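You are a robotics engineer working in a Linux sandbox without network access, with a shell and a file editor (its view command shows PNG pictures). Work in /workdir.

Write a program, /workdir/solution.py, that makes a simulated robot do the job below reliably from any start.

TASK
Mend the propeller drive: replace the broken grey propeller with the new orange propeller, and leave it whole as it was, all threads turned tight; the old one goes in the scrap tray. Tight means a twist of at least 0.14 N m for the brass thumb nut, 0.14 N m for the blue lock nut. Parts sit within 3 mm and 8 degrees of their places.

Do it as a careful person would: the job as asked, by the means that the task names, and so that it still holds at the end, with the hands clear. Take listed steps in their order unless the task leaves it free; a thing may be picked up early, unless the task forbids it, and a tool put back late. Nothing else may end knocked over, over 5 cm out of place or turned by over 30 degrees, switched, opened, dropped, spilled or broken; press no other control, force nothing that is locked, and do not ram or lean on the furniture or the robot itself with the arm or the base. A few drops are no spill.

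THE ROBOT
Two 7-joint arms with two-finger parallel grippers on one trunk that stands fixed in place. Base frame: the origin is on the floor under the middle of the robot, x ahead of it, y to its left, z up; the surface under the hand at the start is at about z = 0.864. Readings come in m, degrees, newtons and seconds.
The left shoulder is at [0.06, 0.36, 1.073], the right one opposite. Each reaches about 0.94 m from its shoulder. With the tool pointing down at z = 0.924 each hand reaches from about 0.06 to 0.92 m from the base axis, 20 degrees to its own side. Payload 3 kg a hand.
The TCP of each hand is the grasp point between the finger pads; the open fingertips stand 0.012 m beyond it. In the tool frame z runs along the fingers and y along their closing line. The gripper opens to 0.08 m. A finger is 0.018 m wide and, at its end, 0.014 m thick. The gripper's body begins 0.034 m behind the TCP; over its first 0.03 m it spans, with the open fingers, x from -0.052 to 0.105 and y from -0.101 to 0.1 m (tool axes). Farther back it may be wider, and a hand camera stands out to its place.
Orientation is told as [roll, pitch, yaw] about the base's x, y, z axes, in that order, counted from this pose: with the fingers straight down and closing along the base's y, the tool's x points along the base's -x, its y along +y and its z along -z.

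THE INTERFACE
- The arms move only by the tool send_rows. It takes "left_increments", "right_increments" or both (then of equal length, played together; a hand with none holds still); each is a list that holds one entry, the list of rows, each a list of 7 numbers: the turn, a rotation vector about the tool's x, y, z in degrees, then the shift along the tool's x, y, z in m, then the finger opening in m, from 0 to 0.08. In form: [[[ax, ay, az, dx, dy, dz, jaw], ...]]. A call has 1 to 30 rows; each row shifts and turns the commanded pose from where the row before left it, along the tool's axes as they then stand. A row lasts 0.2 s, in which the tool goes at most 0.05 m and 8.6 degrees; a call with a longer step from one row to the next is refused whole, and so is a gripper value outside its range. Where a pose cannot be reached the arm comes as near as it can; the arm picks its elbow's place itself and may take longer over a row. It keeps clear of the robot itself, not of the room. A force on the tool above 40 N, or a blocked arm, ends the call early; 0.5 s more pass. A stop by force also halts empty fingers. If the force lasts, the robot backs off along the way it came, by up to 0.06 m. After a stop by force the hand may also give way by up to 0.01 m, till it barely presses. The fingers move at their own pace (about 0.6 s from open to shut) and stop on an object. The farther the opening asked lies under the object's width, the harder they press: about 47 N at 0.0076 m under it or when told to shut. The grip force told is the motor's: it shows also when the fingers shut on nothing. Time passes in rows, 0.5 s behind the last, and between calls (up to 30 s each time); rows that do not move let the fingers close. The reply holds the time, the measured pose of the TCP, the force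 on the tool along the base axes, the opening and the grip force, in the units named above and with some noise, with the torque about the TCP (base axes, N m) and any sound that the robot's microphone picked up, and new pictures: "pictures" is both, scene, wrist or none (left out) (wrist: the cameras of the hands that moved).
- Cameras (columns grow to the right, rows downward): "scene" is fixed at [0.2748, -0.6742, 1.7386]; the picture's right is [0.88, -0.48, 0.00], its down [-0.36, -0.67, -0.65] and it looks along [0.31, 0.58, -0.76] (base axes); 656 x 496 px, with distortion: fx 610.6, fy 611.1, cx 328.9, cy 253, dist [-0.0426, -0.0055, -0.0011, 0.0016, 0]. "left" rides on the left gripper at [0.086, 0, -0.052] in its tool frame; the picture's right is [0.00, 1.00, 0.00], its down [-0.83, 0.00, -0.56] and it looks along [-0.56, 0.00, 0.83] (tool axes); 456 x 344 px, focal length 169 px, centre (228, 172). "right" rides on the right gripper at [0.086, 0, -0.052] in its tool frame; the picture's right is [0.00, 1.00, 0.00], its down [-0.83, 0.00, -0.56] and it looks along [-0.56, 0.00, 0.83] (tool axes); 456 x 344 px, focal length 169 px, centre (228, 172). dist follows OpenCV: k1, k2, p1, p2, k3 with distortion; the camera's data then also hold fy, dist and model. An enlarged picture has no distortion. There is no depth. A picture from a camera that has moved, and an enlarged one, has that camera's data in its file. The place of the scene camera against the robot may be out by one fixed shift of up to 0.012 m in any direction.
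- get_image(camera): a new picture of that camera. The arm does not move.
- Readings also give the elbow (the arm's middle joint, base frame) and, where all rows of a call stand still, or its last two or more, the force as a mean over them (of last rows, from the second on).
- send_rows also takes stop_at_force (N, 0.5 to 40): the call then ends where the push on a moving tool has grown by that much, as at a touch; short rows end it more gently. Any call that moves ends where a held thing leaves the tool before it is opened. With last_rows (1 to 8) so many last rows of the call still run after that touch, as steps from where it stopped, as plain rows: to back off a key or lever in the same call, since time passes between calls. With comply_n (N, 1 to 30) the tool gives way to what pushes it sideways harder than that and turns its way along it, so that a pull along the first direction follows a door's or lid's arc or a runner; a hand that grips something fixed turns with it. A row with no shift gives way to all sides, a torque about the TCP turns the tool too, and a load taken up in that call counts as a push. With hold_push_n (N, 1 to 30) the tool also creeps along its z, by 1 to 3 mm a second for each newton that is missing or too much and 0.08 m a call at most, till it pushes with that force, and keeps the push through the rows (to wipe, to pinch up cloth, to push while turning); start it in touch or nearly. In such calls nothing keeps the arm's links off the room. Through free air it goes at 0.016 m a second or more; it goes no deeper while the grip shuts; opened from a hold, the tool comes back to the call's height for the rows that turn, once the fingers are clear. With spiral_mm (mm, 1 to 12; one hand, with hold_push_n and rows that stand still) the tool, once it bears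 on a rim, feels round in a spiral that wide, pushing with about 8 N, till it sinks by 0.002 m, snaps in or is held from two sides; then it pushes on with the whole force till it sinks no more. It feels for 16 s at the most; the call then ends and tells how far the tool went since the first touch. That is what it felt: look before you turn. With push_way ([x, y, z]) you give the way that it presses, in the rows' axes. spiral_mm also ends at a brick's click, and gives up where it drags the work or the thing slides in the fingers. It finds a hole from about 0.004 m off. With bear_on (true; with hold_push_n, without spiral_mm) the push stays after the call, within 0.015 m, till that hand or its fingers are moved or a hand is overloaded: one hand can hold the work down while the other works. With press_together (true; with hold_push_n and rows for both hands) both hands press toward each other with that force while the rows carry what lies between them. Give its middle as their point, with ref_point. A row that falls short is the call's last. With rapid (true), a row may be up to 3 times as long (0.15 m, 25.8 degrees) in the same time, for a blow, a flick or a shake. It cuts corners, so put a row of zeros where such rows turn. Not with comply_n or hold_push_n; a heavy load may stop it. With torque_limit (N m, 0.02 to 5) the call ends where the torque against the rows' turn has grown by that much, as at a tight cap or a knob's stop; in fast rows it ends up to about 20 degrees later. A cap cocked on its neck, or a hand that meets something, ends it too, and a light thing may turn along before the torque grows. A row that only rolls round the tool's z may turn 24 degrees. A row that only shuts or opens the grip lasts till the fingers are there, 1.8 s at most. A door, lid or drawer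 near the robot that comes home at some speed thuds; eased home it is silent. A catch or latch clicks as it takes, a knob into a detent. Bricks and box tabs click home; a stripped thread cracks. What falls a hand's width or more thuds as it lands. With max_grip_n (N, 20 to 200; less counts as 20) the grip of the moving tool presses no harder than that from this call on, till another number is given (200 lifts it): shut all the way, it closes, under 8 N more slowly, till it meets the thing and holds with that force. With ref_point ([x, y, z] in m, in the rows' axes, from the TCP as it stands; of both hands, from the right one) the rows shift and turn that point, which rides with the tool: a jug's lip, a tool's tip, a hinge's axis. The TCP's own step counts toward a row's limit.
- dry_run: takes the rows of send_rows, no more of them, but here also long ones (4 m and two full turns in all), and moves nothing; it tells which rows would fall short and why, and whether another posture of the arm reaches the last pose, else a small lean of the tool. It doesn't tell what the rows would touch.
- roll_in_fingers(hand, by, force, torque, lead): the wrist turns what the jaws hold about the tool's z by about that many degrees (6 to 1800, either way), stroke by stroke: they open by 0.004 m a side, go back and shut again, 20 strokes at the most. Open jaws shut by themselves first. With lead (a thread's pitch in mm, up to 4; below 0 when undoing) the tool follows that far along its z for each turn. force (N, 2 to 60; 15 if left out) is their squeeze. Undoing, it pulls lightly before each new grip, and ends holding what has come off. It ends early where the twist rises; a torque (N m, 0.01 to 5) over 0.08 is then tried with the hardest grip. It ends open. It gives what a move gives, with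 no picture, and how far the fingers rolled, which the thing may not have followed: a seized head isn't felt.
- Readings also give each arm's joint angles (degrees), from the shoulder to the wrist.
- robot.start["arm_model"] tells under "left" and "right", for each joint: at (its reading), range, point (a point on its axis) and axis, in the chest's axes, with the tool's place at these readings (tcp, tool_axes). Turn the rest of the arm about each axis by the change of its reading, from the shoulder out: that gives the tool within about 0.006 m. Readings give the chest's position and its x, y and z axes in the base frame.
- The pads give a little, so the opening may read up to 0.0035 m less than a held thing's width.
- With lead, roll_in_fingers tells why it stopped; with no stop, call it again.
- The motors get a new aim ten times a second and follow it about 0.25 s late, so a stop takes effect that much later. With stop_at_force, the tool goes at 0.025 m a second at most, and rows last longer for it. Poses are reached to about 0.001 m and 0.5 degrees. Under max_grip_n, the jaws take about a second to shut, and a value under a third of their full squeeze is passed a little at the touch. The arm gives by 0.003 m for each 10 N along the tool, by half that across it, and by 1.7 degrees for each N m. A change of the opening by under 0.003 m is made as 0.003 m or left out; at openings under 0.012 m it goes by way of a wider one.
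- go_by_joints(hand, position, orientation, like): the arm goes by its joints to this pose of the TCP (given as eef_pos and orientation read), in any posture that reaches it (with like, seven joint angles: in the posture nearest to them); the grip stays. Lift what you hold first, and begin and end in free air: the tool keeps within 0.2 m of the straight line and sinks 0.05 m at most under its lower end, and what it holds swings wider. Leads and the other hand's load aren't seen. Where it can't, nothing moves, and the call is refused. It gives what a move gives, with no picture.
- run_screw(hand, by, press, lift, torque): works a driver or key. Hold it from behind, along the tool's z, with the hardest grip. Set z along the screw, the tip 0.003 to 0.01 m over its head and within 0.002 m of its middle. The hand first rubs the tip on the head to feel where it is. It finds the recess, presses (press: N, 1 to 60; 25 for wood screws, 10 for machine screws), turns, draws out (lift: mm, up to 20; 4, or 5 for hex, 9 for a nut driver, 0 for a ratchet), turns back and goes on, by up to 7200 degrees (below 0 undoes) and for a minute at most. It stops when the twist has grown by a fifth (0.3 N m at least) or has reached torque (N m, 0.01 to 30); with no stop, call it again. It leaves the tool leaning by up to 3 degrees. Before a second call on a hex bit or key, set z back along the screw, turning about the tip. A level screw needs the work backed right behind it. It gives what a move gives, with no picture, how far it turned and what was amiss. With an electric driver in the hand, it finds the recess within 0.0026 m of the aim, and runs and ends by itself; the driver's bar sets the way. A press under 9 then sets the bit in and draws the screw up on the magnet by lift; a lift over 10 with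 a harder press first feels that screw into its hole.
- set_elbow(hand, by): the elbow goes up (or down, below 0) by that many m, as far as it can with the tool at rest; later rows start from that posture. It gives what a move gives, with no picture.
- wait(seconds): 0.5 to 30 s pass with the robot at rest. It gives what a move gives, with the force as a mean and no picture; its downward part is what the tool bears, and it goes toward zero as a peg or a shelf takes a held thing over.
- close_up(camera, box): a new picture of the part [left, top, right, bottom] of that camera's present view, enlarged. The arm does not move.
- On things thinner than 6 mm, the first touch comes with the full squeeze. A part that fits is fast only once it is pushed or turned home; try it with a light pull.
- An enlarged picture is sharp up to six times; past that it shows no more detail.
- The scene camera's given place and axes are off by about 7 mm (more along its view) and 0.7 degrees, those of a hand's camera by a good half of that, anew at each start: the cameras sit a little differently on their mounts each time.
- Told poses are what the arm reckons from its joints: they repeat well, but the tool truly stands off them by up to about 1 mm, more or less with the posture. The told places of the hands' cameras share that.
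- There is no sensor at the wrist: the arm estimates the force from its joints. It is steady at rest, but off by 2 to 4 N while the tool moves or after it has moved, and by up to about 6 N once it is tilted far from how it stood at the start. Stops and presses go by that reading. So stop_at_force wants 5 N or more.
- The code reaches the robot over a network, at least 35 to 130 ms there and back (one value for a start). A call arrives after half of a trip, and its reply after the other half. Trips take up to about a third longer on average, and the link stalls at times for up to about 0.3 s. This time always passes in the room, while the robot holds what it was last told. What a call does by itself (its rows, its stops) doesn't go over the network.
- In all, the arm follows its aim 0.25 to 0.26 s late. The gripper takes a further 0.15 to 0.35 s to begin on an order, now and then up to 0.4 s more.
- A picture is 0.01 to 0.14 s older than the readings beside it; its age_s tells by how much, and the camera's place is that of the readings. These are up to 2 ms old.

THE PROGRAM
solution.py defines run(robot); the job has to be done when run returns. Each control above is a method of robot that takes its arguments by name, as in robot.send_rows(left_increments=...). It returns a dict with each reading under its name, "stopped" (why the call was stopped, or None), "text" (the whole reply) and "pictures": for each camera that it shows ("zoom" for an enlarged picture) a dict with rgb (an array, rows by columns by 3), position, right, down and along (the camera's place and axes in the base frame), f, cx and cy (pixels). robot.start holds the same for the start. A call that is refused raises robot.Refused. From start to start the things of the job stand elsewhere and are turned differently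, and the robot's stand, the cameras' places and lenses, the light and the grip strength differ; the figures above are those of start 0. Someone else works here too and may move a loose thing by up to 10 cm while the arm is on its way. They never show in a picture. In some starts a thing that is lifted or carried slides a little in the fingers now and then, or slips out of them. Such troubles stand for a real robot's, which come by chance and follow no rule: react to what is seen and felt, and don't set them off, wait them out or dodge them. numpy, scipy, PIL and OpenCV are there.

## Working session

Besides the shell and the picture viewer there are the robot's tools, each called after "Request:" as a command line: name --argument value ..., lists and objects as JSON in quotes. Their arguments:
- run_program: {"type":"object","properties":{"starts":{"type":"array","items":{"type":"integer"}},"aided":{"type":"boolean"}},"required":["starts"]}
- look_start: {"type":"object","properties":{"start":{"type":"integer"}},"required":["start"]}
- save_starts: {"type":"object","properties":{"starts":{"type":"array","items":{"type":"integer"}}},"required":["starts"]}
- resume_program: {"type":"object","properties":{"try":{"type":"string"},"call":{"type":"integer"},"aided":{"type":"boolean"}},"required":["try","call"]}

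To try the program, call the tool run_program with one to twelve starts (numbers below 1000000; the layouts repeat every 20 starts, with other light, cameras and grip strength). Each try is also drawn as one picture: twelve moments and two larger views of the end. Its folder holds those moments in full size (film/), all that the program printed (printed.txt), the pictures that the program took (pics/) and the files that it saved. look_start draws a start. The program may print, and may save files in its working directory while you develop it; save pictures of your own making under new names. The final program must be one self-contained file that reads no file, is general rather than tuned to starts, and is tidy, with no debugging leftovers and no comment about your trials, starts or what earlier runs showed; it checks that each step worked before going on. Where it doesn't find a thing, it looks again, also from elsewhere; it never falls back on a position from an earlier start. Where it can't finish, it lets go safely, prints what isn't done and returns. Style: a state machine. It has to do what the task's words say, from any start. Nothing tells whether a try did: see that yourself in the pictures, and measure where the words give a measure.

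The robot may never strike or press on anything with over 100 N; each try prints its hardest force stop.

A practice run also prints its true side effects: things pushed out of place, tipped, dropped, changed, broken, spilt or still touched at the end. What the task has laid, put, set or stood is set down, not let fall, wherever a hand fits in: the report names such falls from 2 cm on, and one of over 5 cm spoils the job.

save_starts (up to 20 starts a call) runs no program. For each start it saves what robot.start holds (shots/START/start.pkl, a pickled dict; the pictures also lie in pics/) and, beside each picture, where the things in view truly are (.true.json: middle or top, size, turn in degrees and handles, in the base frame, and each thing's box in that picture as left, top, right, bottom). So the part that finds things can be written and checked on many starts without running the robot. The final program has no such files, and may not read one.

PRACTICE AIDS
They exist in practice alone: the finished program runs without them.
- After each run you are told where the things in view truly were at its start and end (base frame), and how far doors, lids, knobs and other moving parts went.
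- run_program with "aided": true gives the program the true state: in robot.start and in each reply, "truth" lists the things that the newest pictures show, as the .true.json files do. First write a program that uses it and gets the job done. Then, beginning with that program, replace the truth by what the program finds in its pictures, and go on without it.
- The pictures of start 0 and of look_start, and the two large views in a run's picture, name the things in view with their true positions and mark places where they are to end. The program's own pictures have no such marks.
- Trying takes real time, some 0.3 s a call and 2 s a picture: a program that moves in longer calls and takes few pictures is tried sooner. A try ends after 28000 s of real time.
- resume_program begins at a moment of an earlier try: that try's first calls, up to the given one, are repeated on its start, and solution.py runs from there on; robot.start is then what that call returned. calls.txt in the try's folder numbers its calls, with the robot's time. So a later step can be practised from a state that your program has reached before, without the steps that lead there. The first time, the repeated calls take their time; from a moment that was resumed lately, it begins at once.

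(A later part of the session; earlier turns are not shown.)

View /workdir/v.png

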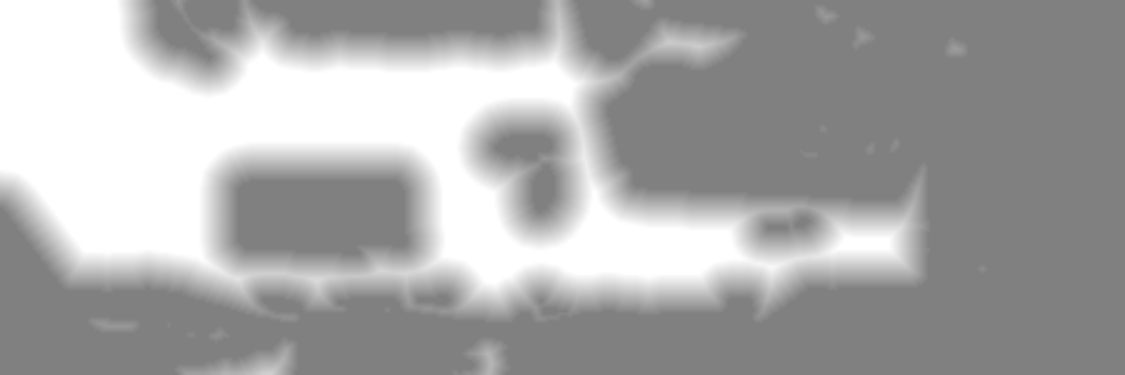

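```bash
cd /workdir && wc -l src/*.py && cat build.sh && cat src/c_job.py
```

```text
  356 src/a_vision.py
  240 src/b_arm.py
  804 src/c_job.py
   32 src/z_cone.py
  125 src/z_dev.py
   25 src/z_drop.py
 1582 total
#!/bin/bash
cd /workdir
cat src/a_vision.py src/b_arm.py src/c_job.py > final.py
if [ "$1" = final ]; then cp final.py solution.py; else cat final.py src/z_dev.py $2 > solution.py; fi
python3 -m py_compile solution.py && wc -l solution.py


# --------------------------------------------------------------------------------------- the job

SHAFT_TIP = 0.043        # heights over the backplate
TRAVEL = 0.105
OVERVIEW = BENCH + 0.28  # height from which a lost part is looked for
TRAY_FLOOR = BENCH + 0.004
BERTH = 0.03             # that hand and load give other things sideways
ENTRY = 0.06             # the last stretch to a loose part, which goes along the fingers
PITCH = 0.00125
ADVANCE = PITCH * STROKE / 360
THREAD = 6 * PITCH       # how far a nut is screwed on
TIGHT = 0.17             # N m, with a margin over what is asked
LOOKOUTS = [(0, 0), (0, 180), (0.15, -60), (-0.15, 60), (0.3, 0), (-0.3, 0), (0.15, 120), (-0.15, -120),
            (0.55, 0), (-0.55, 0), (0.4, -100), (-0.4, 100), (0.8, 0), (-0.8, 0)]   # shift along the bench, yaw
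MAX_SETBACKS = 8         # in one step
MAX_STATES = 40


@dataclass(eq=False)
class Part:
    """A part of the drive: its build, how it is handled, and what is known of its whereabouts."""
    name: str
    shape: Shape
    radius: float
    thickness: float
    foot: float                 # height of its seat over the backplate
    hang: float                 # from the TCP down to its foot, when held
    widths: tuple               # between which the fingers stand on it
    opening: float              # of the fingers when clear of it
    parking: float              # how far from the drive it is parked
    side_shape: Shape = None
    pitches: tuple = (-20, 40)  # how far the hand can pitch on it before it meets the bench
    clearance: float = 0.02     # under it when it is carried; allows for a slide in the fingers
    seated_top: float = None    # as felt before it was taken off
    place: np.ndarray = None    # off the drive
    angle: float = 0.0
    lying: bool = False         # on its side, or askew
    loose: bool = False         # has yet to be screwed tight or snapped home
    upright_at: float = 0.0     # the hand's pitch at which it stands upright in the present grip


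def ring(name, contrast, radius, thickness, **handling):
    return Part(name, ring_shape(radius, thickness, contrast), radius, thickness, hang=0.0134,
                widths=(2 * radius - 0.005, 2 * radius + 0.001), opening=2 * radius + 0.016,
                side_shape=lying_shape([(radius, 0), (radius, thickness)], thickness / 2, contrast), **handling)


def propeller(name, shape, **handling):
    return Part(name, shape, 0.0147, 0.012, foot=0, widths=(0.008, 0.034), parking=0.3, **handling)


class State(Enum):
    SURVEY = auto()
    MEASURE = auto()
    NEXT_STEP = auto()
    TAKE_OFF = auto()
    PICK_UP = auto()
    PARK = auto()
    SCRAP = auto()
    MOUNT = auto()
    SEAT = auto()
    TURN_OVER = auto()
    RECOVER = auto()
    SEARCH = auto()
    GIVE_UP = auto()
    CLEAR = auto()
    DONE = auto()


class Job:
    """The state machine. Each state is the method of its name, which returns the next state."""

    def __init__(self, robot):
        self.robot = robot
        self.arms = [Arm(robot, 'left'), Arm(robot, 'right')]
        self.cone = Part('spinner cone', CONE_SHAPE, 0.029, 0.074, foot=0, hang=0.074 - PALM,
                         widths=(0.036, 0.061), opening=WIDE_OPEN, parking=0.64, clearance=0.034,
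                         side_shape=lying_shape(CONE, 0.028, GREY, droop=28), pitches=(-32, 60))
        self.blue = ring('blue lock nut', BLUE, 0.0118, 0.011, foot=0.028, parking=0.44)
        self.brass = ring('brass thumb nut', BRASS, 0.0133, 0.011, foot=0.017, parking=0.36)
        self.washer = ring('washer', GREY, 0.0135, 0.005, foot=0.012, parking=0.28)
        self.old = propeller('old propeller', OLD_SHAPE, hang=0.0138, opening=0.042)
        self.new = propeller('new propeller', NEW_SHAPE, hang=0.0145, opening=0.044)
        self.nuts, self.propellers = (self.blue, self.brass), (self.old, self.new)
        self.rings = [self.blue, self.brass, self.washer]
        self.kept = [self.cone, *self.rings]
        self.steps = ([(part, State.PARK) for part in self.kept]
                      + [(self.old, State.SCRAP), (self.new, State.MOUNT)]
                      + [(part, State.MOUNT) for part in reversed(self.kept)])
        self.part = self.goal = self.arm = None   # of the step at hand
        self.worker = self.helper = None          # the arm on the tray's side, and the other one
        self.tray = self.bench = self.blades = None
        self.plate = PLATE
        self.setbacks = self.states = 0
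        self.blocked = []                         # postures in which the hand did not get to the part
        self.bad_spots = []                       # places at which a part could not be set down

    def run(self, state=State.SURVEY):
        while state is not State.DONE:
            self.states += 1
            ending = state in (State.GIVE_UP, State.CLEAR)
            if not ending and (self.setbacks > MAX_SETBACKS or self.states > MAX_STATES):
                state, ending = State.GIVE_UP, True
            try:
                state = getattr(self, state.name.lower())()
            except (Setback, self.robot.Refused) as setback:
                print(f'{state.name}: {setback}')
                self.setbacks += 1
                if ending:
                    state = State.CLEAR if state is State.GIVE_UP else State.DONE
                else:
                    state = State.RECOVER if self.part else State.SURVEY

    # States

    def survey(self):
        """Find the drive, the tray and the new propeller; each new attempt looks from elsewhere."""
        x, y, height = [(0.52, 0.26, 0.36), (0.58, 0.32, 0.32), (0.54, 0.38, 0.36)][self.setbacks % 3]
        for arm in self.arms:
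            arm.travel((x, y * arm.sign), BENCH + height, 0, WIDE_OPEN)
        views = [arm.look() for arm in self.arms]
        drive = locate(views, DRIVE_SHAPE, at((0.7, 0), PLATE), (0.22, 0.4))
        if drive.colour < 0.3:
            raise Setback('the drive is not in sight')
        for arm in self.arms:
            arm.shaft = drive.place

        def sight(shape, height, name):
            found = best(locate([view], shape, at((0.7, 0.33 * arm.sign), height), (0.2, 0.33))
                         for arm, view in zip(self.arms, views))
            if found.colour < 0.4 or found.edges < 0.28:
                raise Setback(f'the {name} is not in sight')
            return found

        self.tray = sight(TRAY_SHAPE, BENCH, 'scrap tray')
        self.new.place, self.new.angle = sight(NEW_SHAPE, STAND, self.new.name)[:2]
        self.worker, self.helper = self.arms if self.tray.place[1] > drive.place[1] else self.arms[::-1]
        self.bench = BenchMap(views)
        return State.MEASURE

    def measure(self):
        """Each hand looks at the cone from two sides, which gives the shaft and its camera's error."""
        for arm in (self.helper, self.worker):
            self.use(arm)
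            sights = self.look_from_both_sides(CONE_SHAPE, arm.shaft)
            if not all(found.convincing for found, _, _ in sights):
                raise Setback('the cone is not seen from close by')
            arm.shaft = at(np.mean([found.place for found, _, _ in sights], 0), PLATE)
            error = np.mean([axes.T @ (found.place - arm.shaft) for found, _, axes in sights], 0)
            arm.lens_shift = arm.lens_shift - error
        arm.turn_to(0)
        found = locate([arm.look(arm.shaft, 0.11)], BLADES_SHAPE, arm.shaft, (0, 0))
        if not found.convincing:
            raise Setback('the old propeller is not in sight')
        self.blades = self.old.angle = found.angle
        return State.NEXT_STEP

    def next_step(self):
        if self.part:
            self.steps.pop(0)
        if not self.steps:
            print('The propeller is replaced.')
            return State.CLEAR
        self.part, self.goal = self.steps[0]
        self.setbacks, self.states, self.blocked = 0, 0, []
        if self.part is self.new:
            self.use(self.helper)
            self.centre_on_shaft(self.plate + SHAFT_TIP - 0.004, 0.022)
        return State.PICK_UP if self.goal is State.MOUNT else State.TAKE_OFF

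    def take_off(self):
        """Lift the topmost part off the shaft; a nut is undone first."""
        arm, part = self.use(self.worker), self.part
        if part is self.old:
            self.find_tray()
        top = self.feel_top()
        if part.seated_top is None:
            if abs(top - self.plate - part.foot - part.thickness) > (0.008 if part is self.cone else 0.003):
                raise Setback(f'the {part.name} is not felt in its seat')
            part.seated_top = top
            if part in (self.cone, self.blue):
                self.plate = top - part.foot - part.thickness
        if part is self.blue:
            self.centre_on_shaft(top - part.thickness + part.hang, part.opening)
        self.reach_around(top)
        part.upright_at, part.lying, part.loose = 0, False, part in (self.cone, *self.nuts)
        if part in self.nuts:
            self.unscrew()
        else:
            arm.grip(part)
        arm.go(at(arm.shaft, arm.aim[2] + 0.014), step=0.002 if part is self.cone else 0.005)
        arm.go(at(arm.shaft, self.over_tip()), step=0.01)
        if self.goal is State.MOUNT:
            return State.TURN_OVER if part in self.nuts else State.PARK
        return self.goal

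    def pick_up(self):
        """Take the loose part from where it lies now."""
        part = self.part
        if part is self.old:
            self.find_tray()
        self.hover_over_part()
        arm = self.arm
        target, yaw, pitch = self.choose_grip()
        first_yaw, askew = yaw, part.lying and part in self.propellers
        if part in self.rings and not part.lying and pitch == 0:
            across = yaw + 90 * np.sign(arm.middle_yaw(target) - yaw)
            if min(self.room(target, angle, 0) for angle in np.linspace(across, yaw, 7)) > 0.002:
                first_yaw = across
        if pitch:
            arm.rise_to(self.plate + TRAVEL)
        arm.tilt = (5 * np.sin(np.radians(yaw)) if part is self.new else 0, pitch)
        target = target + self.lean_offset(yaw)
        entry = target - ENTRY * tool_axes(yaw, arm.tilt)[:, 2]
        self.blocked.append((yaw, pitch))
        arm.arrive(at(entry, max(arm.aim[2], entry[2])), first_yaw,
                   min(part.opening + (0.016 if askew else 0.004), WIDE_OPEN))
        for stop in (entry, target):
            if arm.feel(stop, step=0.005) and np.linalg.norm(arm.position - target) > 0.006 * (1 + askew):
                raise Setback(f'the hand met something on its way to the {part.name}')
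        self.blocked.pop()
        if first_yaw != yaw:
            arm.squeeze(20)
            arm.release(part.opening)
            arm.turn_to(yaw)
        if part is self.cone and not part.lying:
            arm.feel_down(target[2] - 0.010)
        part.upright_at = pitch
        if part.lying and not askew:
            part.upright_at = part.pitches[int(abs(wrap(yaw - part.angle)) > 90)]
        arm.grip(part)
        part.lying |= part in self.propellers and arm.read('width') < 2 * part.radius - 0.005
        arm.back_off(ENTRY if pitch else 0.025, step=0.007)
        arm.tilt = (0.7 * arm.tilt[0], pitch)
        return State.PARK if part.upright_at or part.lying else self.goal

    def park(self):
        """Stand the held part on a bare place of the bench, and see that it stands there."""
        self.set_down()
        self.hover_over_part()
        return State.NEXT_STEP if self.goal is State.PARK and not self.part.lying else State.PICK_UP

    def scrap(self):
        """Lay the old propeller in the tray, and see that the tray is still under it."""
        arm, part, floor = self.arm, self.part, TRAY_FLOOR + self.part.hang
        middle = at(self.tray.place, floor)
        self.carry(middle + 0.028 * UP, arm.yaw_along(self.tray.angle, middle))
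        if not arm.feel_down(floor - 0.008) or arm.position[2] > floor + 0.013:
            raise Setback('the floor of the tray is not felt')
        self.let_go(at(middle, TRAY_FLOOR))
        self.find_tray()
        if not self.in_tray(part.place, margins=(0.115, 0.015)):
            raise Setback(f'the {part.name} is not in the tray')
        return State.NEXT_STEP

    def mount(self):
        """Lower the held part over the shaft and let go once it cannot fall off."""
        arm, part = self.arm, self.part
        yaw = arm.yaw_along(self.blades, arm.shaft)
        self.carry(at(arm.shaft, self.over_tip()) + self.lean_offset(yaw), yaw)
        seated = self.plate + part.foot + part.hang
        if part is self.cone:
            arm.arrive(at(arm.shaft, seated + 0.028), step=0.008)
        arm.feel_down(seated - 0.005, step=0.003, force=6)
        if part is self.cone:
            part.loose = not self.snap_cone()
        elif not self.is_on_shaft():
            arm.send(shift_row(0) * 5, hold_push_n=8, spiral_mm=5)
            arm.feel_down(seated - 0.005, step=0.003, force=6)
            if not self.is_on_shaft():
                raise Setback(f'the {part.name} does not go onto the shaft')
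        self.let_go(None)
        return State.SEAT

    def seat(self):
        """Feel whether the part on the shaft is home, and bring it there if it is not."""
        arm, part = self.use(self.worker), self.part
        home = self.old.seated_top if part is self.new else part.seated_top
        for _ in range(4):
            top = self.feel_top()
            if top < home - 0.003:
                raise Setback(f'the {part.name} is not on the shaft')
            if top < home + (0.0025 if part is self.new else 0.0012) and not part.loose:
                return State.NEXT_STEP
            self.reach_around(top + 0.001)
            if part in self.nuts:
                part.loose = not self.screw_down(top - home)
            elif part is self.cone:
                arm.grip(part)
                part.loose = not self.snap_cone()
            else:
                arm.grip(part)
                self.twist_down()
            self.let_go(None)
            if part.loose and (part is self.cone or top < home + THREAD / 3):
                print(f'The {part.name} does not take hold: it is taken off to be fitted anew.')
                return State.TAKE_OFF
        raise Setback(f'the {part.name} does not go home')

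    def turn_over(self):
        """Pass the held nut to the other hand, which meets it head-on and so has it the other way up."""
        giver, taker, part = self.worker, self.helper, self.part
        meeting = at(giver.shaft + (-0.03, 0.2 * giver.sign, 0), OVERVIEW)
< truncated lines 319-533 >
...  if found.colour > 0.3 and self.confirm(found):
                return True
            tried.append(found.place[:2])
        return False

    def seen_in_tray(self):
        """Whether the part is in the tray, where only its edges tell."""
        middle = at(self.tray.place, TRAY_FLOOR)
        if self.part not in self.propellers:
            return any(self.examine(middle + along * heading(self.tray.angle))[1]
                       for along in (-0.11, -0.055, 0, 0.055, 0.11))
        reach = np.abs(placed(TRAY_RIM, [0, 0, 0, self.tray.angle])).max(0)[:2] - self.part.radius
        return self.confirm(locate([self.arm.look(middle, 0.12)], self.part.shape, middle, reach,
                                   self.tray.angle + np.arange(-24, 25, 3), by_colour=False))

    def confirm(self, found):
        """Whether a match from afar is the part; if so, its place is noted."""
        if self.part not in self.propellers:
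            return self.examine(found.place)[1] is not None
        if found.convincing:
            self.part.place, self.part.angle = found[:2]
        return found.convincing

    # Room for the hand

    def choose_spot(self):
        """A bare place in easy reach that leaves the hand room by the drive and the other parts."""
        places, bare, part = self.bench.places.reshape(-1, 3), self.bench.bare.ravel(), self.part
        from_drive, stretch = distance(places, self.arm.shaft), distance(places, self.arm.shoulder)
        lack = (np.maximum(part.parking - from_drive, 0) + 8 * np.maximum(0.24 - from_drive, 0)
                + 0.3 * np.maximum(stretch - 0.66, 0) + 8 * np.maximum(stretch - 0.72, 0)
                + 2 * np.maximum(0.66 - places[:, 0], 0)
                + 8 * np.maximum(part.radius + 0.04 - bare, 0)
                + 8 * np.maximum(self.bench.ends[0] + 0.14 - places[:, 1], 0))
        for spot in self.bad_spots:
            lack += 8 * np.maximum(0.08 - distance(places, spot), 0)
        for other in self.kept:
            if other is not part and other.place is not None:
                gap = 0.22 if self.cone in (other, part) else 0.15 if part in self.propellers else 0.075
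                lack += 2 * np.maximum(gap - distance(places, other.place), 0)
        return places[np.argmin(from_drive + 5 * lack)]

    def obstacles(self):
        """Points on the drive, the tray's rim and the other parts."""
        on_drive = [*self.arm.shaft, self.blades]
        drive = [revolved(COWL, 12, 30), rectangle(0.06, 0.06, COWL[0, 1], 48), grid([0], [0], [0.02, SHAFT_TIP])]
        points = [placed(np.concatenate(drive), on_drive), placed(TRAY_RIM, [*self.tray.place, self.tray.angle])]
        for part in {*self.kept, *self.propellers} - {self.part}:
            if part in self.propellers:
                blades = grid(np.linspace(-BLADE_TIP, BLADE_TIP, 26), [-0.012, 0.012], [0.01])
                points.append(placed(blades, on_drive if part.place is None else [*part.place, part.angle]))
            elif part.place is not None:
                points.append(part.place + revolved([(part.radius, 0), (part.radius, part.thickness)], 3, 12))
        return np.concatenate(points)

    def least_heights(self, places, yaw):
        """How low the TCP may be at these places for hand and load to pass over everything."""
        part, points, gap = self.part, self.obstacles(), 0.018
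        length, bottom = BLADE_TIP if part in self.propellers else part.radius, part.hang + part.clearance
        load = [(-length, -part.radius, 0), (length, part.radius, bottom - gap)]
        low, high = np.array([*hand_boxes(2 * part.radius), load]).swapaxes(0, 1)
        local = ((points - places[:, None]) @ tool_axes(yaw))[:, :, None]
        under = ((low - BERTH < local) & (local < high + BERTH))[..., :2].all(3)
        uneven = (self.bench.bare_at(places) < part.radius) | (self.arm is self.helper)
        return np.maximum(BENCH + bottom + 0.025 * uneven, (under * (points[:, 2:] + high[:, 2] + gap)).max((1, 2)))

    def way_past_tray(self, start, end):
        """Corners of a way that leads along the tray's side rather than over it."""
        along, across = heading(self.tray.angle + np.array([0, 90]))
        side = min((self.tray.place + sign * 0.125 * across for sign in (-1, 1)), key=lambda p: abs(p[0] - 0.72))
        corners = [] if self.in_tray(end) else [side - 0.16 * along, side + 0.16 * along]
        corners = [corner for corner in corners if ((corner - start) @ along) * ((end - corner) @ along) > 0]
        return [start, *sorted(corners, key=lambda corner: distance(corner, start)), end]

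    def room(self, target, yaw, pitch):
        """The least gap to other things, or to the end of the arm's reach, on the hand's way to target."""
        axes, boxes = tool_axes(yaw, (0, pitch)), hand_boxes(self.part.opening)
        entry = target - ENTRY * axes[:, 2]
        way = polyline([target, entry, at(entry, max(entry[2], BENCH + 0.16))], 10)
        local = ((self.obstacles() - way[:, None]) @ axes)[:, :, None]
        gap = np.maximum(boxes[:, 0] - local, local - boxes[:, 1]).max(3).min()
        stretch = np.linalg.norm(way - WRIST * axes[:, 2] - self.arm.shoulder, axis=1).max()
        return min(gap, REACH + 0.006 - stretch)

    def roomiest(self, target, yaws, pitches, postures=None):
        """The first posture (yaw, pitch) that leaves the hand room, else the one that leaves most."""
        def merit(posture):
            failures = sum(abs(yaw - posture[0]) < 35 and pitch == posture[1] for yaw, pitch in self.blocked)
            return min(self.room(target, *posture), 0.005) - 0.015 * failures

        return max(postures or [(yaw, pitch) for pitch in pitches for yaw in yaws], key=merit)

    def choose_grip(self):
        """Place, yaw and pitch in which to grip the loose part. The hand leans over a lying one's top."""
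        arm, part = self.arm, self.part
        if part.lying and part.side_shape:
            target = part.place + (part.side_shape.face[:, 2].mean() + 0.005) * UP
            yaws = arm.yaws_along(part.angle, target)
            leaning = [(yaw, part.pitches[int(abs(wrap(yaw - part.angle)) < 90)]) for yaw in yaws]
            others = [(yaw, pitch) for pitch in (0, *part.pitches) for yaw in yaws]
            return (target, *self.roomiest(target, None, None, leaning + others))
        if part is self.cone:
            target = part.place + (part.hang + 0.004) * UP
            return (target, *self.roomiest(target, arm.yaws_along(part.angle, target), [0]))
        target = part.place + part.hang * UP
        yaws = arm.yaws_along(*((part.angle, target) if part in self.propellers else (self.blades, target, 15)))
        yaws.sort(key=lambda yaw: abs(yaw - arm.yaw_along(self.blades, arm.shaft)))
        yaw, pitch = self.roomiest(target, yaws, [0, -15, 20, 40])
        return target + 0.003 * UP * (pitch != 0), yaw, pitch

    # Carrying

    def over_tip(self):
        """Height of the TCP at which the held part clears the shaft."""
        return self.plate + SHAFT_TIP + self.part.hang + self.part.clearance

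    def lean_offset(self, yaw):
        """From the middle of the held part to the TCP of a hand that leans sideways."""
        fingers = tool_axes(yaw, (self.arm.tilt[0], 0))[:, 2]
        return at((self.part.thickness / 2 - self.part.hang) * fingers, 0)

    def carry(self, target, yaw, pitch=0):
        """Take the held part to a place, no higher over the bench than the things on the way require."""
        arm, part, high = self.arm, self.part, self.over_tip()
        if pitch or arm.tilt[1] or abs(yaw - arm.yaw) > 15:
            arm.rise_to(high)
            arm.tilt = (arm.tilt[0], 0)
            arm.go(arm.within_reach(arm.aim, high))
            arm.go(arm.aim, yaw)
        if pitch:
            arm.go(at(target, high))
            arm.tilt = (0, pitch)
            arm.go(arm.aim)
            return arm.arrive(target, step=0.02)
        way = evenly(self.way_past_tray(at(arm.aim, BENCH), at(target, BENCH)), 0.01)
        heights = np.maximum(self.least_heights(way, arm.yaw), self.least_heights(way, yaw))
        way[:, 2] = (heights - 2 * distance(way[:, None], way)).max(1)
        arm.arrive(target, yaw, via=evenly(way, 0.047))

    def set_down(self):
        """Stand the held part on a bare place of the bench; one that lay is tipped upright on the way."""
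        arm, part = self.arm, self.part
        target, pitch = self.choose_spot() + part.hang * UP, part.upright_at
        if part is self.cone or part in self.propellers or pitch:
            yaws = arm.yaws_along(90, target)
        else:
            yaws = sorted(arm.yaws_along(arm.yaw, target, 15), key=lambda yaw: abs(yaw - arm.yaw))
        yaw, _ = self.roomiest(target, yaws, [pitch])
        arm.tilt = (0, arm.tilt[1])
        self.bad_spots.append(target)
        self.carry(target + (part.clearance - 0.004) * UP, yaw, pitch)
        if not arm.feel_down(target[2] - 0.012) or arm.position[2] > target[2] + 0.01 + part.thickness / 2:
            raise Setback('the bench is not felt')
        self.bad_spots.pop()
        part.angle, part.lying = yaw, False
        self.let_go(at(target, BENCH))

    def let_go(self, place):
        """Release the part at this place, or on the shaft, and draw the fingers back from it."""
        arm = self.arm
        arm.release(self.part.opening)
        self.part.place = place
        arm.back_off(ENTRY if abs(arm.tilt[1]) > 8 else 0.02)
        arm.tilt = (0, 0)

    # Work at the shaft

    def over_shaft(self, yaw, jaw):
        arm = self.arm
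        if distance(arm.aim, arm.shaft) > 0.004:
            arm.travel(arm.shaft, self.plate + TRAVEL, yaw, jaw)
        else:
            arm.go(at(arm.shaft, arm.aim[2]), yaw, jaw)

    def feel_top(self):
        """Height of the top of what sits on the shaft: felt with the palm or the fingertips."""
        arm, part = self.arm, self.part
        reach = -PALM if part is self.cone else FINGERTIPS
        seated = self.plate + part.foot + part.thickness + reach
        yaw = arm.yaw_along(self.blades, arm.shaft)
        self.over_shaft(yaw, WIDE_OPEN if part is self.cone else 0.016)
        arm.send(shift_row(arm.jaw))
        start = seated + (0.008 if self.goal is not State.MOUNT else 0.016)
        if arm.aim[2] > start and self.setbacks == 0:
            arm.arrive(at(arm.shaft, start), step=0.02)
        arm.feel_down(seated - 0.008)
        return arm.position[2] - reach

    def reach_around(self, top):
        """Bring the open fingers down beside the part on the shaft, whose top is at this height."""
        arm, part = self.arm, self.part
        if part is not self.cone:
            arm.go(at(arm.shaft, top + FINGERTIPS + 0.003), jaw=part.opening)
            arm.send(shift_row(part.opening))
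            arm.go(at(arm.shaft, top - part.thickness + part.hang), step=0.008)

    def centre_on_shaft(self, height, opening):
        """Close the fingers on the shaft in two directions: they draw the hand onto its line."""
        arm = self.arm
        yaw = arm.yaw_along(self.blades, arm.shaft)
        self.over_shaft(yaw, arm.jaw)
        arm.go(at(arm.shaft, height + 0.013), jaw=opening, step=0.02)
        arm.send(shift_row(opening))
        for yaw in (yaw, yaw + 90 * arm.sign):
            arm.arrive(at(arm.shaft, height), yaw, step=0.008)
            if arm.squeeze(30) < 0.004:
                raise Setback('the shaft is not felt')
            closing = heading(yaw + 90)
            arm.shaft = arm.shaft + closing * ((arm.position - arm.shaft) @ closing)
            arm.release(opening)

    def is_on_shaft(self):
        """Whether the held part is far down the shaft, or at least stopped by it when nudged aside."""
        arm, nudge = self.arm, 0.002
        if arm.position[2] < self.plate + SHAFT_TIP + self.part.hang - 0.008:
            return True
        reached = []
        for shift in (nudge, -2 * nudge, nudge):
            arm.send([[0, 0, 0, 0, shift, 0, 0]] + shift_row(0))
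            reached.append(arm.position)
        return np.linalg.norm(reached[0] - reached[1]) < 1.2 * nudge

    def unscrew(self):
        """Undo the nut stroke by stroke, till a light pull lifts it."""
        arm, part = self.arm, self.part
        arm.turn_to(arm.middle_yaw(arm.shaft) - STROKE / 2)
        for _ in range(14):
            arm.go(at(arm.shaft, arm.aim[2]))
            arm.grip(part)
            arm.send(roll_rows(0, -STROKE, -ADVANCE))
            if self.comes_off(0.003):
                return
            arm.load = None
            clear = arm.read('width') + 0.008
            arm.send(shift_row(clear) + roll_rows(clear, STROKE))
        raise Setback(f'the {part.name} does not come off')

    def screw_down(self, left):
        """Screw the nut down by this much and till the fingers slip; tells whether it is tight."""
        arm, part = self.arm, self.part
        left = np.clip(left, 0, 2 * THREAD)
        seated = arm.aim[2] - left
        clear = 2 * part.radius + 0.008
        for stroke in range(int(np.ceil(left / ADVANCE + 0.7))):
            arm.turn_to(arm.middle_yaw(arm.shaft) + STROKE / 2, clear)
            arm.grip(part)
            push = 0.003 if stroke == 0 and left > THREAD / 2 else 0
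            arm.send(shift_row(0, push) + roll_rows(0, STROKE, min(ADVANCE, arm.aim[2] - seated))
                     + shift_row(0, -push))
            arm.release(clear)
        arm.go(at(arm.shaft, arm.aim[2]), arm.middle_yaw(arm.shaft) + 60)
        arm.reply = self.robot.roll_in_fingers(hand=arm.side, by=60, force=15, torque=TIGHT, lead=1000 * PITCH)
        arm.aim_as_measured()
        return 'rose to the torque' in (arm.reply['stopped'] or '')

    def twist_down(self):
        """Press the held part down lightly and turn it to and fro, so that it finds its way."""
        self.arm.send(roll_rows(0, 21, step=3) + roll_rows(0, -42, step=3) + roll_rows(0, 21, step=3),
                      hold_push_n=6)

    def snap_cone(self):
        """Push the held cone down till it snaps onto the backplate; tells whether it stands a light pull."""
        arm = self.arm
        home = self.cone.seated_top - PALM
        if arm.position[2] > home + 0.009:
            self.twist_down()
        for _ in range(14):
            arm.send(shift_row(0, 0.002))
            if 'snap' in arm.reply['text'] or arm.read('contact_force')[2] > 28:
                break
        arm.go(at(arm.aim, arm.position[2] + 0.001), step=0.004)
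        return not self.comes_off(0.002)

    def comes_off(self, pull):
        """Pull the held part up by this much; if it stays where it is, the hand goes back."""
        arm, before = self.arm, self.arm.position[2]
        arm.send(shift_row(0, -pull) + shift_row(0))
        if arm.position[2] > before + 0.6 * pull:
            return True
        arm.send(shift_row(0, pull))
        return False


def run(robot):
    Job(robot).run()
```

```bash
cd /workdir && sed -n 315,540p src/c_job.py
```

```text
                raise Setback('the hands do not fit together')
            taker.grip(part)
            giver.release(part.opening)
            self.arm = taker
        finally:
            taker.back_off(0.14, step=0.02)
            giver.back_off(0.1, step=0.02)
            for arm in (giver, taker):
                arm.tilt = (0, 0)
                arm.go(arm.aim)
        self.rest(giver)
        return State.MOUNT

    def recover(self):
        """Find out where the part is now, and take the step up from there."""
        arm, part = self.arm, self.part
        arm.tilt = tuple(turn_between(tool_axes(arm.yaw), arm.aim_axes)[:2])
        if not arm.load:
            arm.release(max(part.opening, arm.jaw))
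        if arm.aim[2] < self.plate and abs(arm.tilt[1]) > 8:
            arm.back_off(ENTRY)
        arm.rise_to(self.plate + TRAVEL)
        for other in self.arms:
            if other is not arm or (arm.twisted and not arm.load):
                self.rest(other)
        if arm.load:
            return State.PARK
        arm.tilt = (0, 0)
        arm.go(arm.within_reach(arm.aim, arm.aim[2]))
        if part.place is None:
            part.place = at(arm.shaft, BENCH)
        if distance(part.place, arm.shaft) < 0.12:
            last, part.place = part.place, None
            self.use(self.worker)
            if self.feel_top() > self.plate + part.foot + part.thickness - 0.003:
                return State.SEAT if self.goal is State.MOUNT else State.TAKE_OFF
            part.place = last
        return State.SEARCH

    def search(self):
        """Look over the bench for the part, from above its last place and from ever farther off."""
        part, last = self.part, self.part.place
        for shift, angle in LOOKOUTS:
            middle = at((0.74, np.clip(last[1] + shift, *self.bench.ends + (0.15, -0.2))), BENCH)
            arm = self.use_arm_for(middle)
            above = arm.within_reach(middle - (0.05, 0, 0), OVERVIEW)
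            arm.travel(above, OVERVIEW, arm.yaw_near(angle, above), WIDE_OPEN)
            if self.seen_on_bench(middle) or (distance(middle, self.tray.place) < 0.2 and self.seen_in_tray()):
                out_of_the_way = part in self.rings and not self.in_tray(part.place, margins=(-0.03, -0.03))
                return State.NEXT_STEP if self.goal is State.PARK and out_of_the_way else State.PICK_UP
        print(f'The {part.name} is nowhere in sight.')
        return State.GIVE_UP

    def give_up(self):
        """Tell what is left to do, and set down what is held."""
        verbs = {State.PARK: 'take off', State.SCRAP: 'scrap', State.MOUNT: 'fit'}
        print('Not done: ' + '; '.join(f'{verbs[goal]} the {part.name}' for part, goal in self.steps))
        if self.arm and self.arm.load:
            self.set_down()
        return State.CLEAR

    def clear(self):
        for arm in self.arms:
            if arm.load:
                arm.feel_down(BENCH + FINGERTIPS, step=0.005)
                arm.release(arm.load.opening)
            self.rest(arm)
        return State.DONE

    # Arms

    def rest(self, arm):
        place, arm.tilt = at((0.5, 0.34 * arm.sign), BENCH + 0.36), (0, 0)
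        with suppress(OutOfReach):
            arm.rise_to(self.plate + TRAVEL + 0.02)
            arm.go(place, 0)
        if arm.twisted:
            arm.untwist(place)

    def use(self, arm):
        if self.arm and self.arm is not arm:
            self.rest(self.arm)
        self.arm = arm
        return arm

    def use_arm_for(self, place):
        """The worker, unless the place is a long way for it and nearer to the helper."""
        ways = [distance(place, arm.shoulder) for arm in (self.worker, self.helper)]
        return self.use(self.helper if ways[0] > max(ways[1], 0.77) else self.worker)

    # Finding things

    def look_from_both_sides(self, shape, place):
        """Two opposite close views of a thing, in which the camera's errors cancel."""
        arm, sights = self.arm, []
        above = arm.within_reach(place, place[2] + 0.13)
        arm.travel(above, above[2], 0)
        for yaw in (0, -180 * arm.sign):
            if yaw:
                arm.arrive(above, yaw)
            view = arm.look(place + shape.face.mean(0), 0.062)
            found = locate([view], shape, place, (0.024, 0.024), free_depth=True, by_colour=not self.in_tray(place))
            sights.append((found, view, arm.axes))
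        return sights

    def find_tray(self):
        arm = self.use(self.worker)
        for shift in (0, 0.06, -0.06):
            above = arm.within_reach(self.tray.place + shift * heading(self.tray.angle), self.plate + TRAVEL)
            arm.travel(above, above[2], arm.yaw_along(self.tray.angle, above) + 90 * arm.sign, WIDE_OPEN)
            found = locate([arm.look()], TRAY_SHAPE, self.tray.place, (0.15, 0.15))
            if found.colour > 0.4 and found.edges > 0.25:
                self.tray = found
                return
        raise Setback('the scrap tray is not in sight')

    def in_tray(self, place, margins=(0, 0)):
        offset = heading(self.tray.angle + np.array([0, 90])) @ (place - self.tray.place)
        return np.all(np.abs(offset) + margins < (0.142, 0.047))

    def hover_over_part(self):
        """Bring a hand right over the loose part and see exactly where that lies now."""
        part = self.part
        for _ in range(6):
            expected = part.place
            self.use_arm_for(expected)
            steady = self.see_propeller() if part in self.propellers else self.see_round_part()
            if steady and distance(part.place, expected) < 0.012:
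                return
        raise Setback(f'the {part.name} is not found from close by')

    def see_propeller(self):
        """Update the loose propeller's place from two views; tells whether these agree."""
        arm, part = self.arm, self.part
        if distance(arm.aim, part.place) > 0.05:
            arm.travel(arm.within_reach(part.place, self.plate + TRAVEL), self.plate + TRAVEL, 0, part.opening)
        sights = self.look_from_both_sides(part.shape, part.place)
        (first, _, _), (second, _, _) = sights
        if not (first.convincing or second.convincing):
            raise Setback(f'the {part.name} is not where it was')
        middle = part.shape.face.mean(0)
        place, gap = crossing([view.origin for _, view, _ in sights], [first.place + middle, second.place + middle])
        turn = wrap(second.angle - first.angle, 180)
        if gap > 0.015 or abs(turn) > 20:
            part.place, part.angle = at(best([first, second]).place, part.place[2]), best([first, second]).angle
            return False
        part.place = at(place, np.clip(place[2] - middle[2], BENCH, STAND + 0.003))
        part.angle = first.angle + turn / 2
        doubted = part.lying
        part.lying = not (first.convincing and second.convincing and gap < 0.003 and abs(turn) < 3
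                          and abs(place[2] - middle[2] - part.place[2]) < 0.004)
        return doubted or not part.lying

    def see_round_part(self):
        """Update the place of the cone or of a ring; tells whether it was seen well."""
        arm, part = self.arm, self.part
        slots_matter = part is self.cone and not part.lying
        by_drive = distance(part.place, arm.shaft) < 0.22
        if slots_matter:
            yaw = arm.yaw_along(part.angle, part.place)
        else:
            yaw = arm.yaw_near(bearing(arm.shaft - part.place) if by_drive else 0, part.place)
        if by_drive or distance(arm.aim, part.place) > 0.08:
            arm.travel(arm.within_reach(part.place, self.plate + TRAVEL), self.plate + TRAVEL, yaw, part.opening)
        if not by_drive:
            arm.travel(arm.within_reach(part.place, BENCH + 0.105), BENCH + 0.105, yaw)
        view, found = self.examine(part.place, expected=True)
        if not found:
            raise Setback(f'the {part.name} is not where it was')
        if part is not self.cone or part.lying:
            return True
        angle, clearness = slot_angle(view, found.place)
        turn = wrap(angle - part.angle, 180) if clearness > 0.4 else 60
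        part.angle += turn
        return slots_matter and abs(turn) < 4

    def examine(self, place, expected=False):
        """Look closely for the cone or ring near this place, and note how it stands or lies there."""
        part, in_tray = self.part, self.in_tray(place)
        place = at(place, TRAY_FLOOR if in_tray else BENCH)
        view = self.arm.look(place + part.shape.face.mean(0), 0.034 + 1.25 * part.radius)
        found = upright = locate([view], part.shape, place, (0.03, 0.03),
                                 free_depth=part is self.cone, by_colour=not in_tray)
        if upright.edges < 0.75:
            near = at(place if part is self.cone else upright.place, place[2])
            found = best([upright] + [locate([view], part.side_shape, near, (part.radius,) * 2, [angle],
                                             by_colour=not in_tray) for angle in range(0, 360, 15)])
        if found.score < (1.12 if in_tray else 1.6) - 0.18 * expected:
            return view, None
        part.place, part.lying = at(found.place, place[2]), found is not upright
        if part.lying:
            part.angle = found.angle
        return view, found

    def seen_on_bench(self, middle):
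        """Whether one of the best matches on the bare wood around this place is the part."""
        part, tried = self.part, [np.zeros(2)]
        view, margin = self.arm.look(middle, 0.22), -0.03 if part is self.new else 0.006

        def untried(poses):
            fresh = np.all([distance(poses[:, :2], place) > 0.04 for place in tried], 0)
            return fresh & (self.bench.bare_at(poses) > margin)

        for _ in range(3):
            found = locate([view], part.shape, middle, (0.2, 0.2), where=untried)
            if found.colour > 0.3 and self.confirm(found):
                return True
            tried.append(found.place[:2])
        return False

    def seen_in_tray(self):
        """Whether the part is in the tray, where only its edges tell."""
        middle = at(self.tray.place, TRAY_FLOOR)
        if self.part not in self.propellers:
            return any(self.examine(middle + along * heading(self.tray.angle))[1]
                       for along in (-0.11, -0.055, 0, 0.055, 0.11))
        reach = np.abs(placed(TRAY_RIM, [0, 0, 0, self.tray.angle])).max(0)[:2] - self.part.radius
        return self.confirm(locate([self.arm.look(middle, 0.12)], self.part.shape, middle, reach,
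                                   self.tray.angle + np.arange(-24, 25, 3), by_colour=False))

    def confirm(self, found):
        """Whether a match from afar is the part; if so, its place is noted."""
        if self.part not in self.propellers:
            return self.examine(found.place)[1] is not None
        if found.convincing:
            self.part.place, self.part.angle = found[:2]
```

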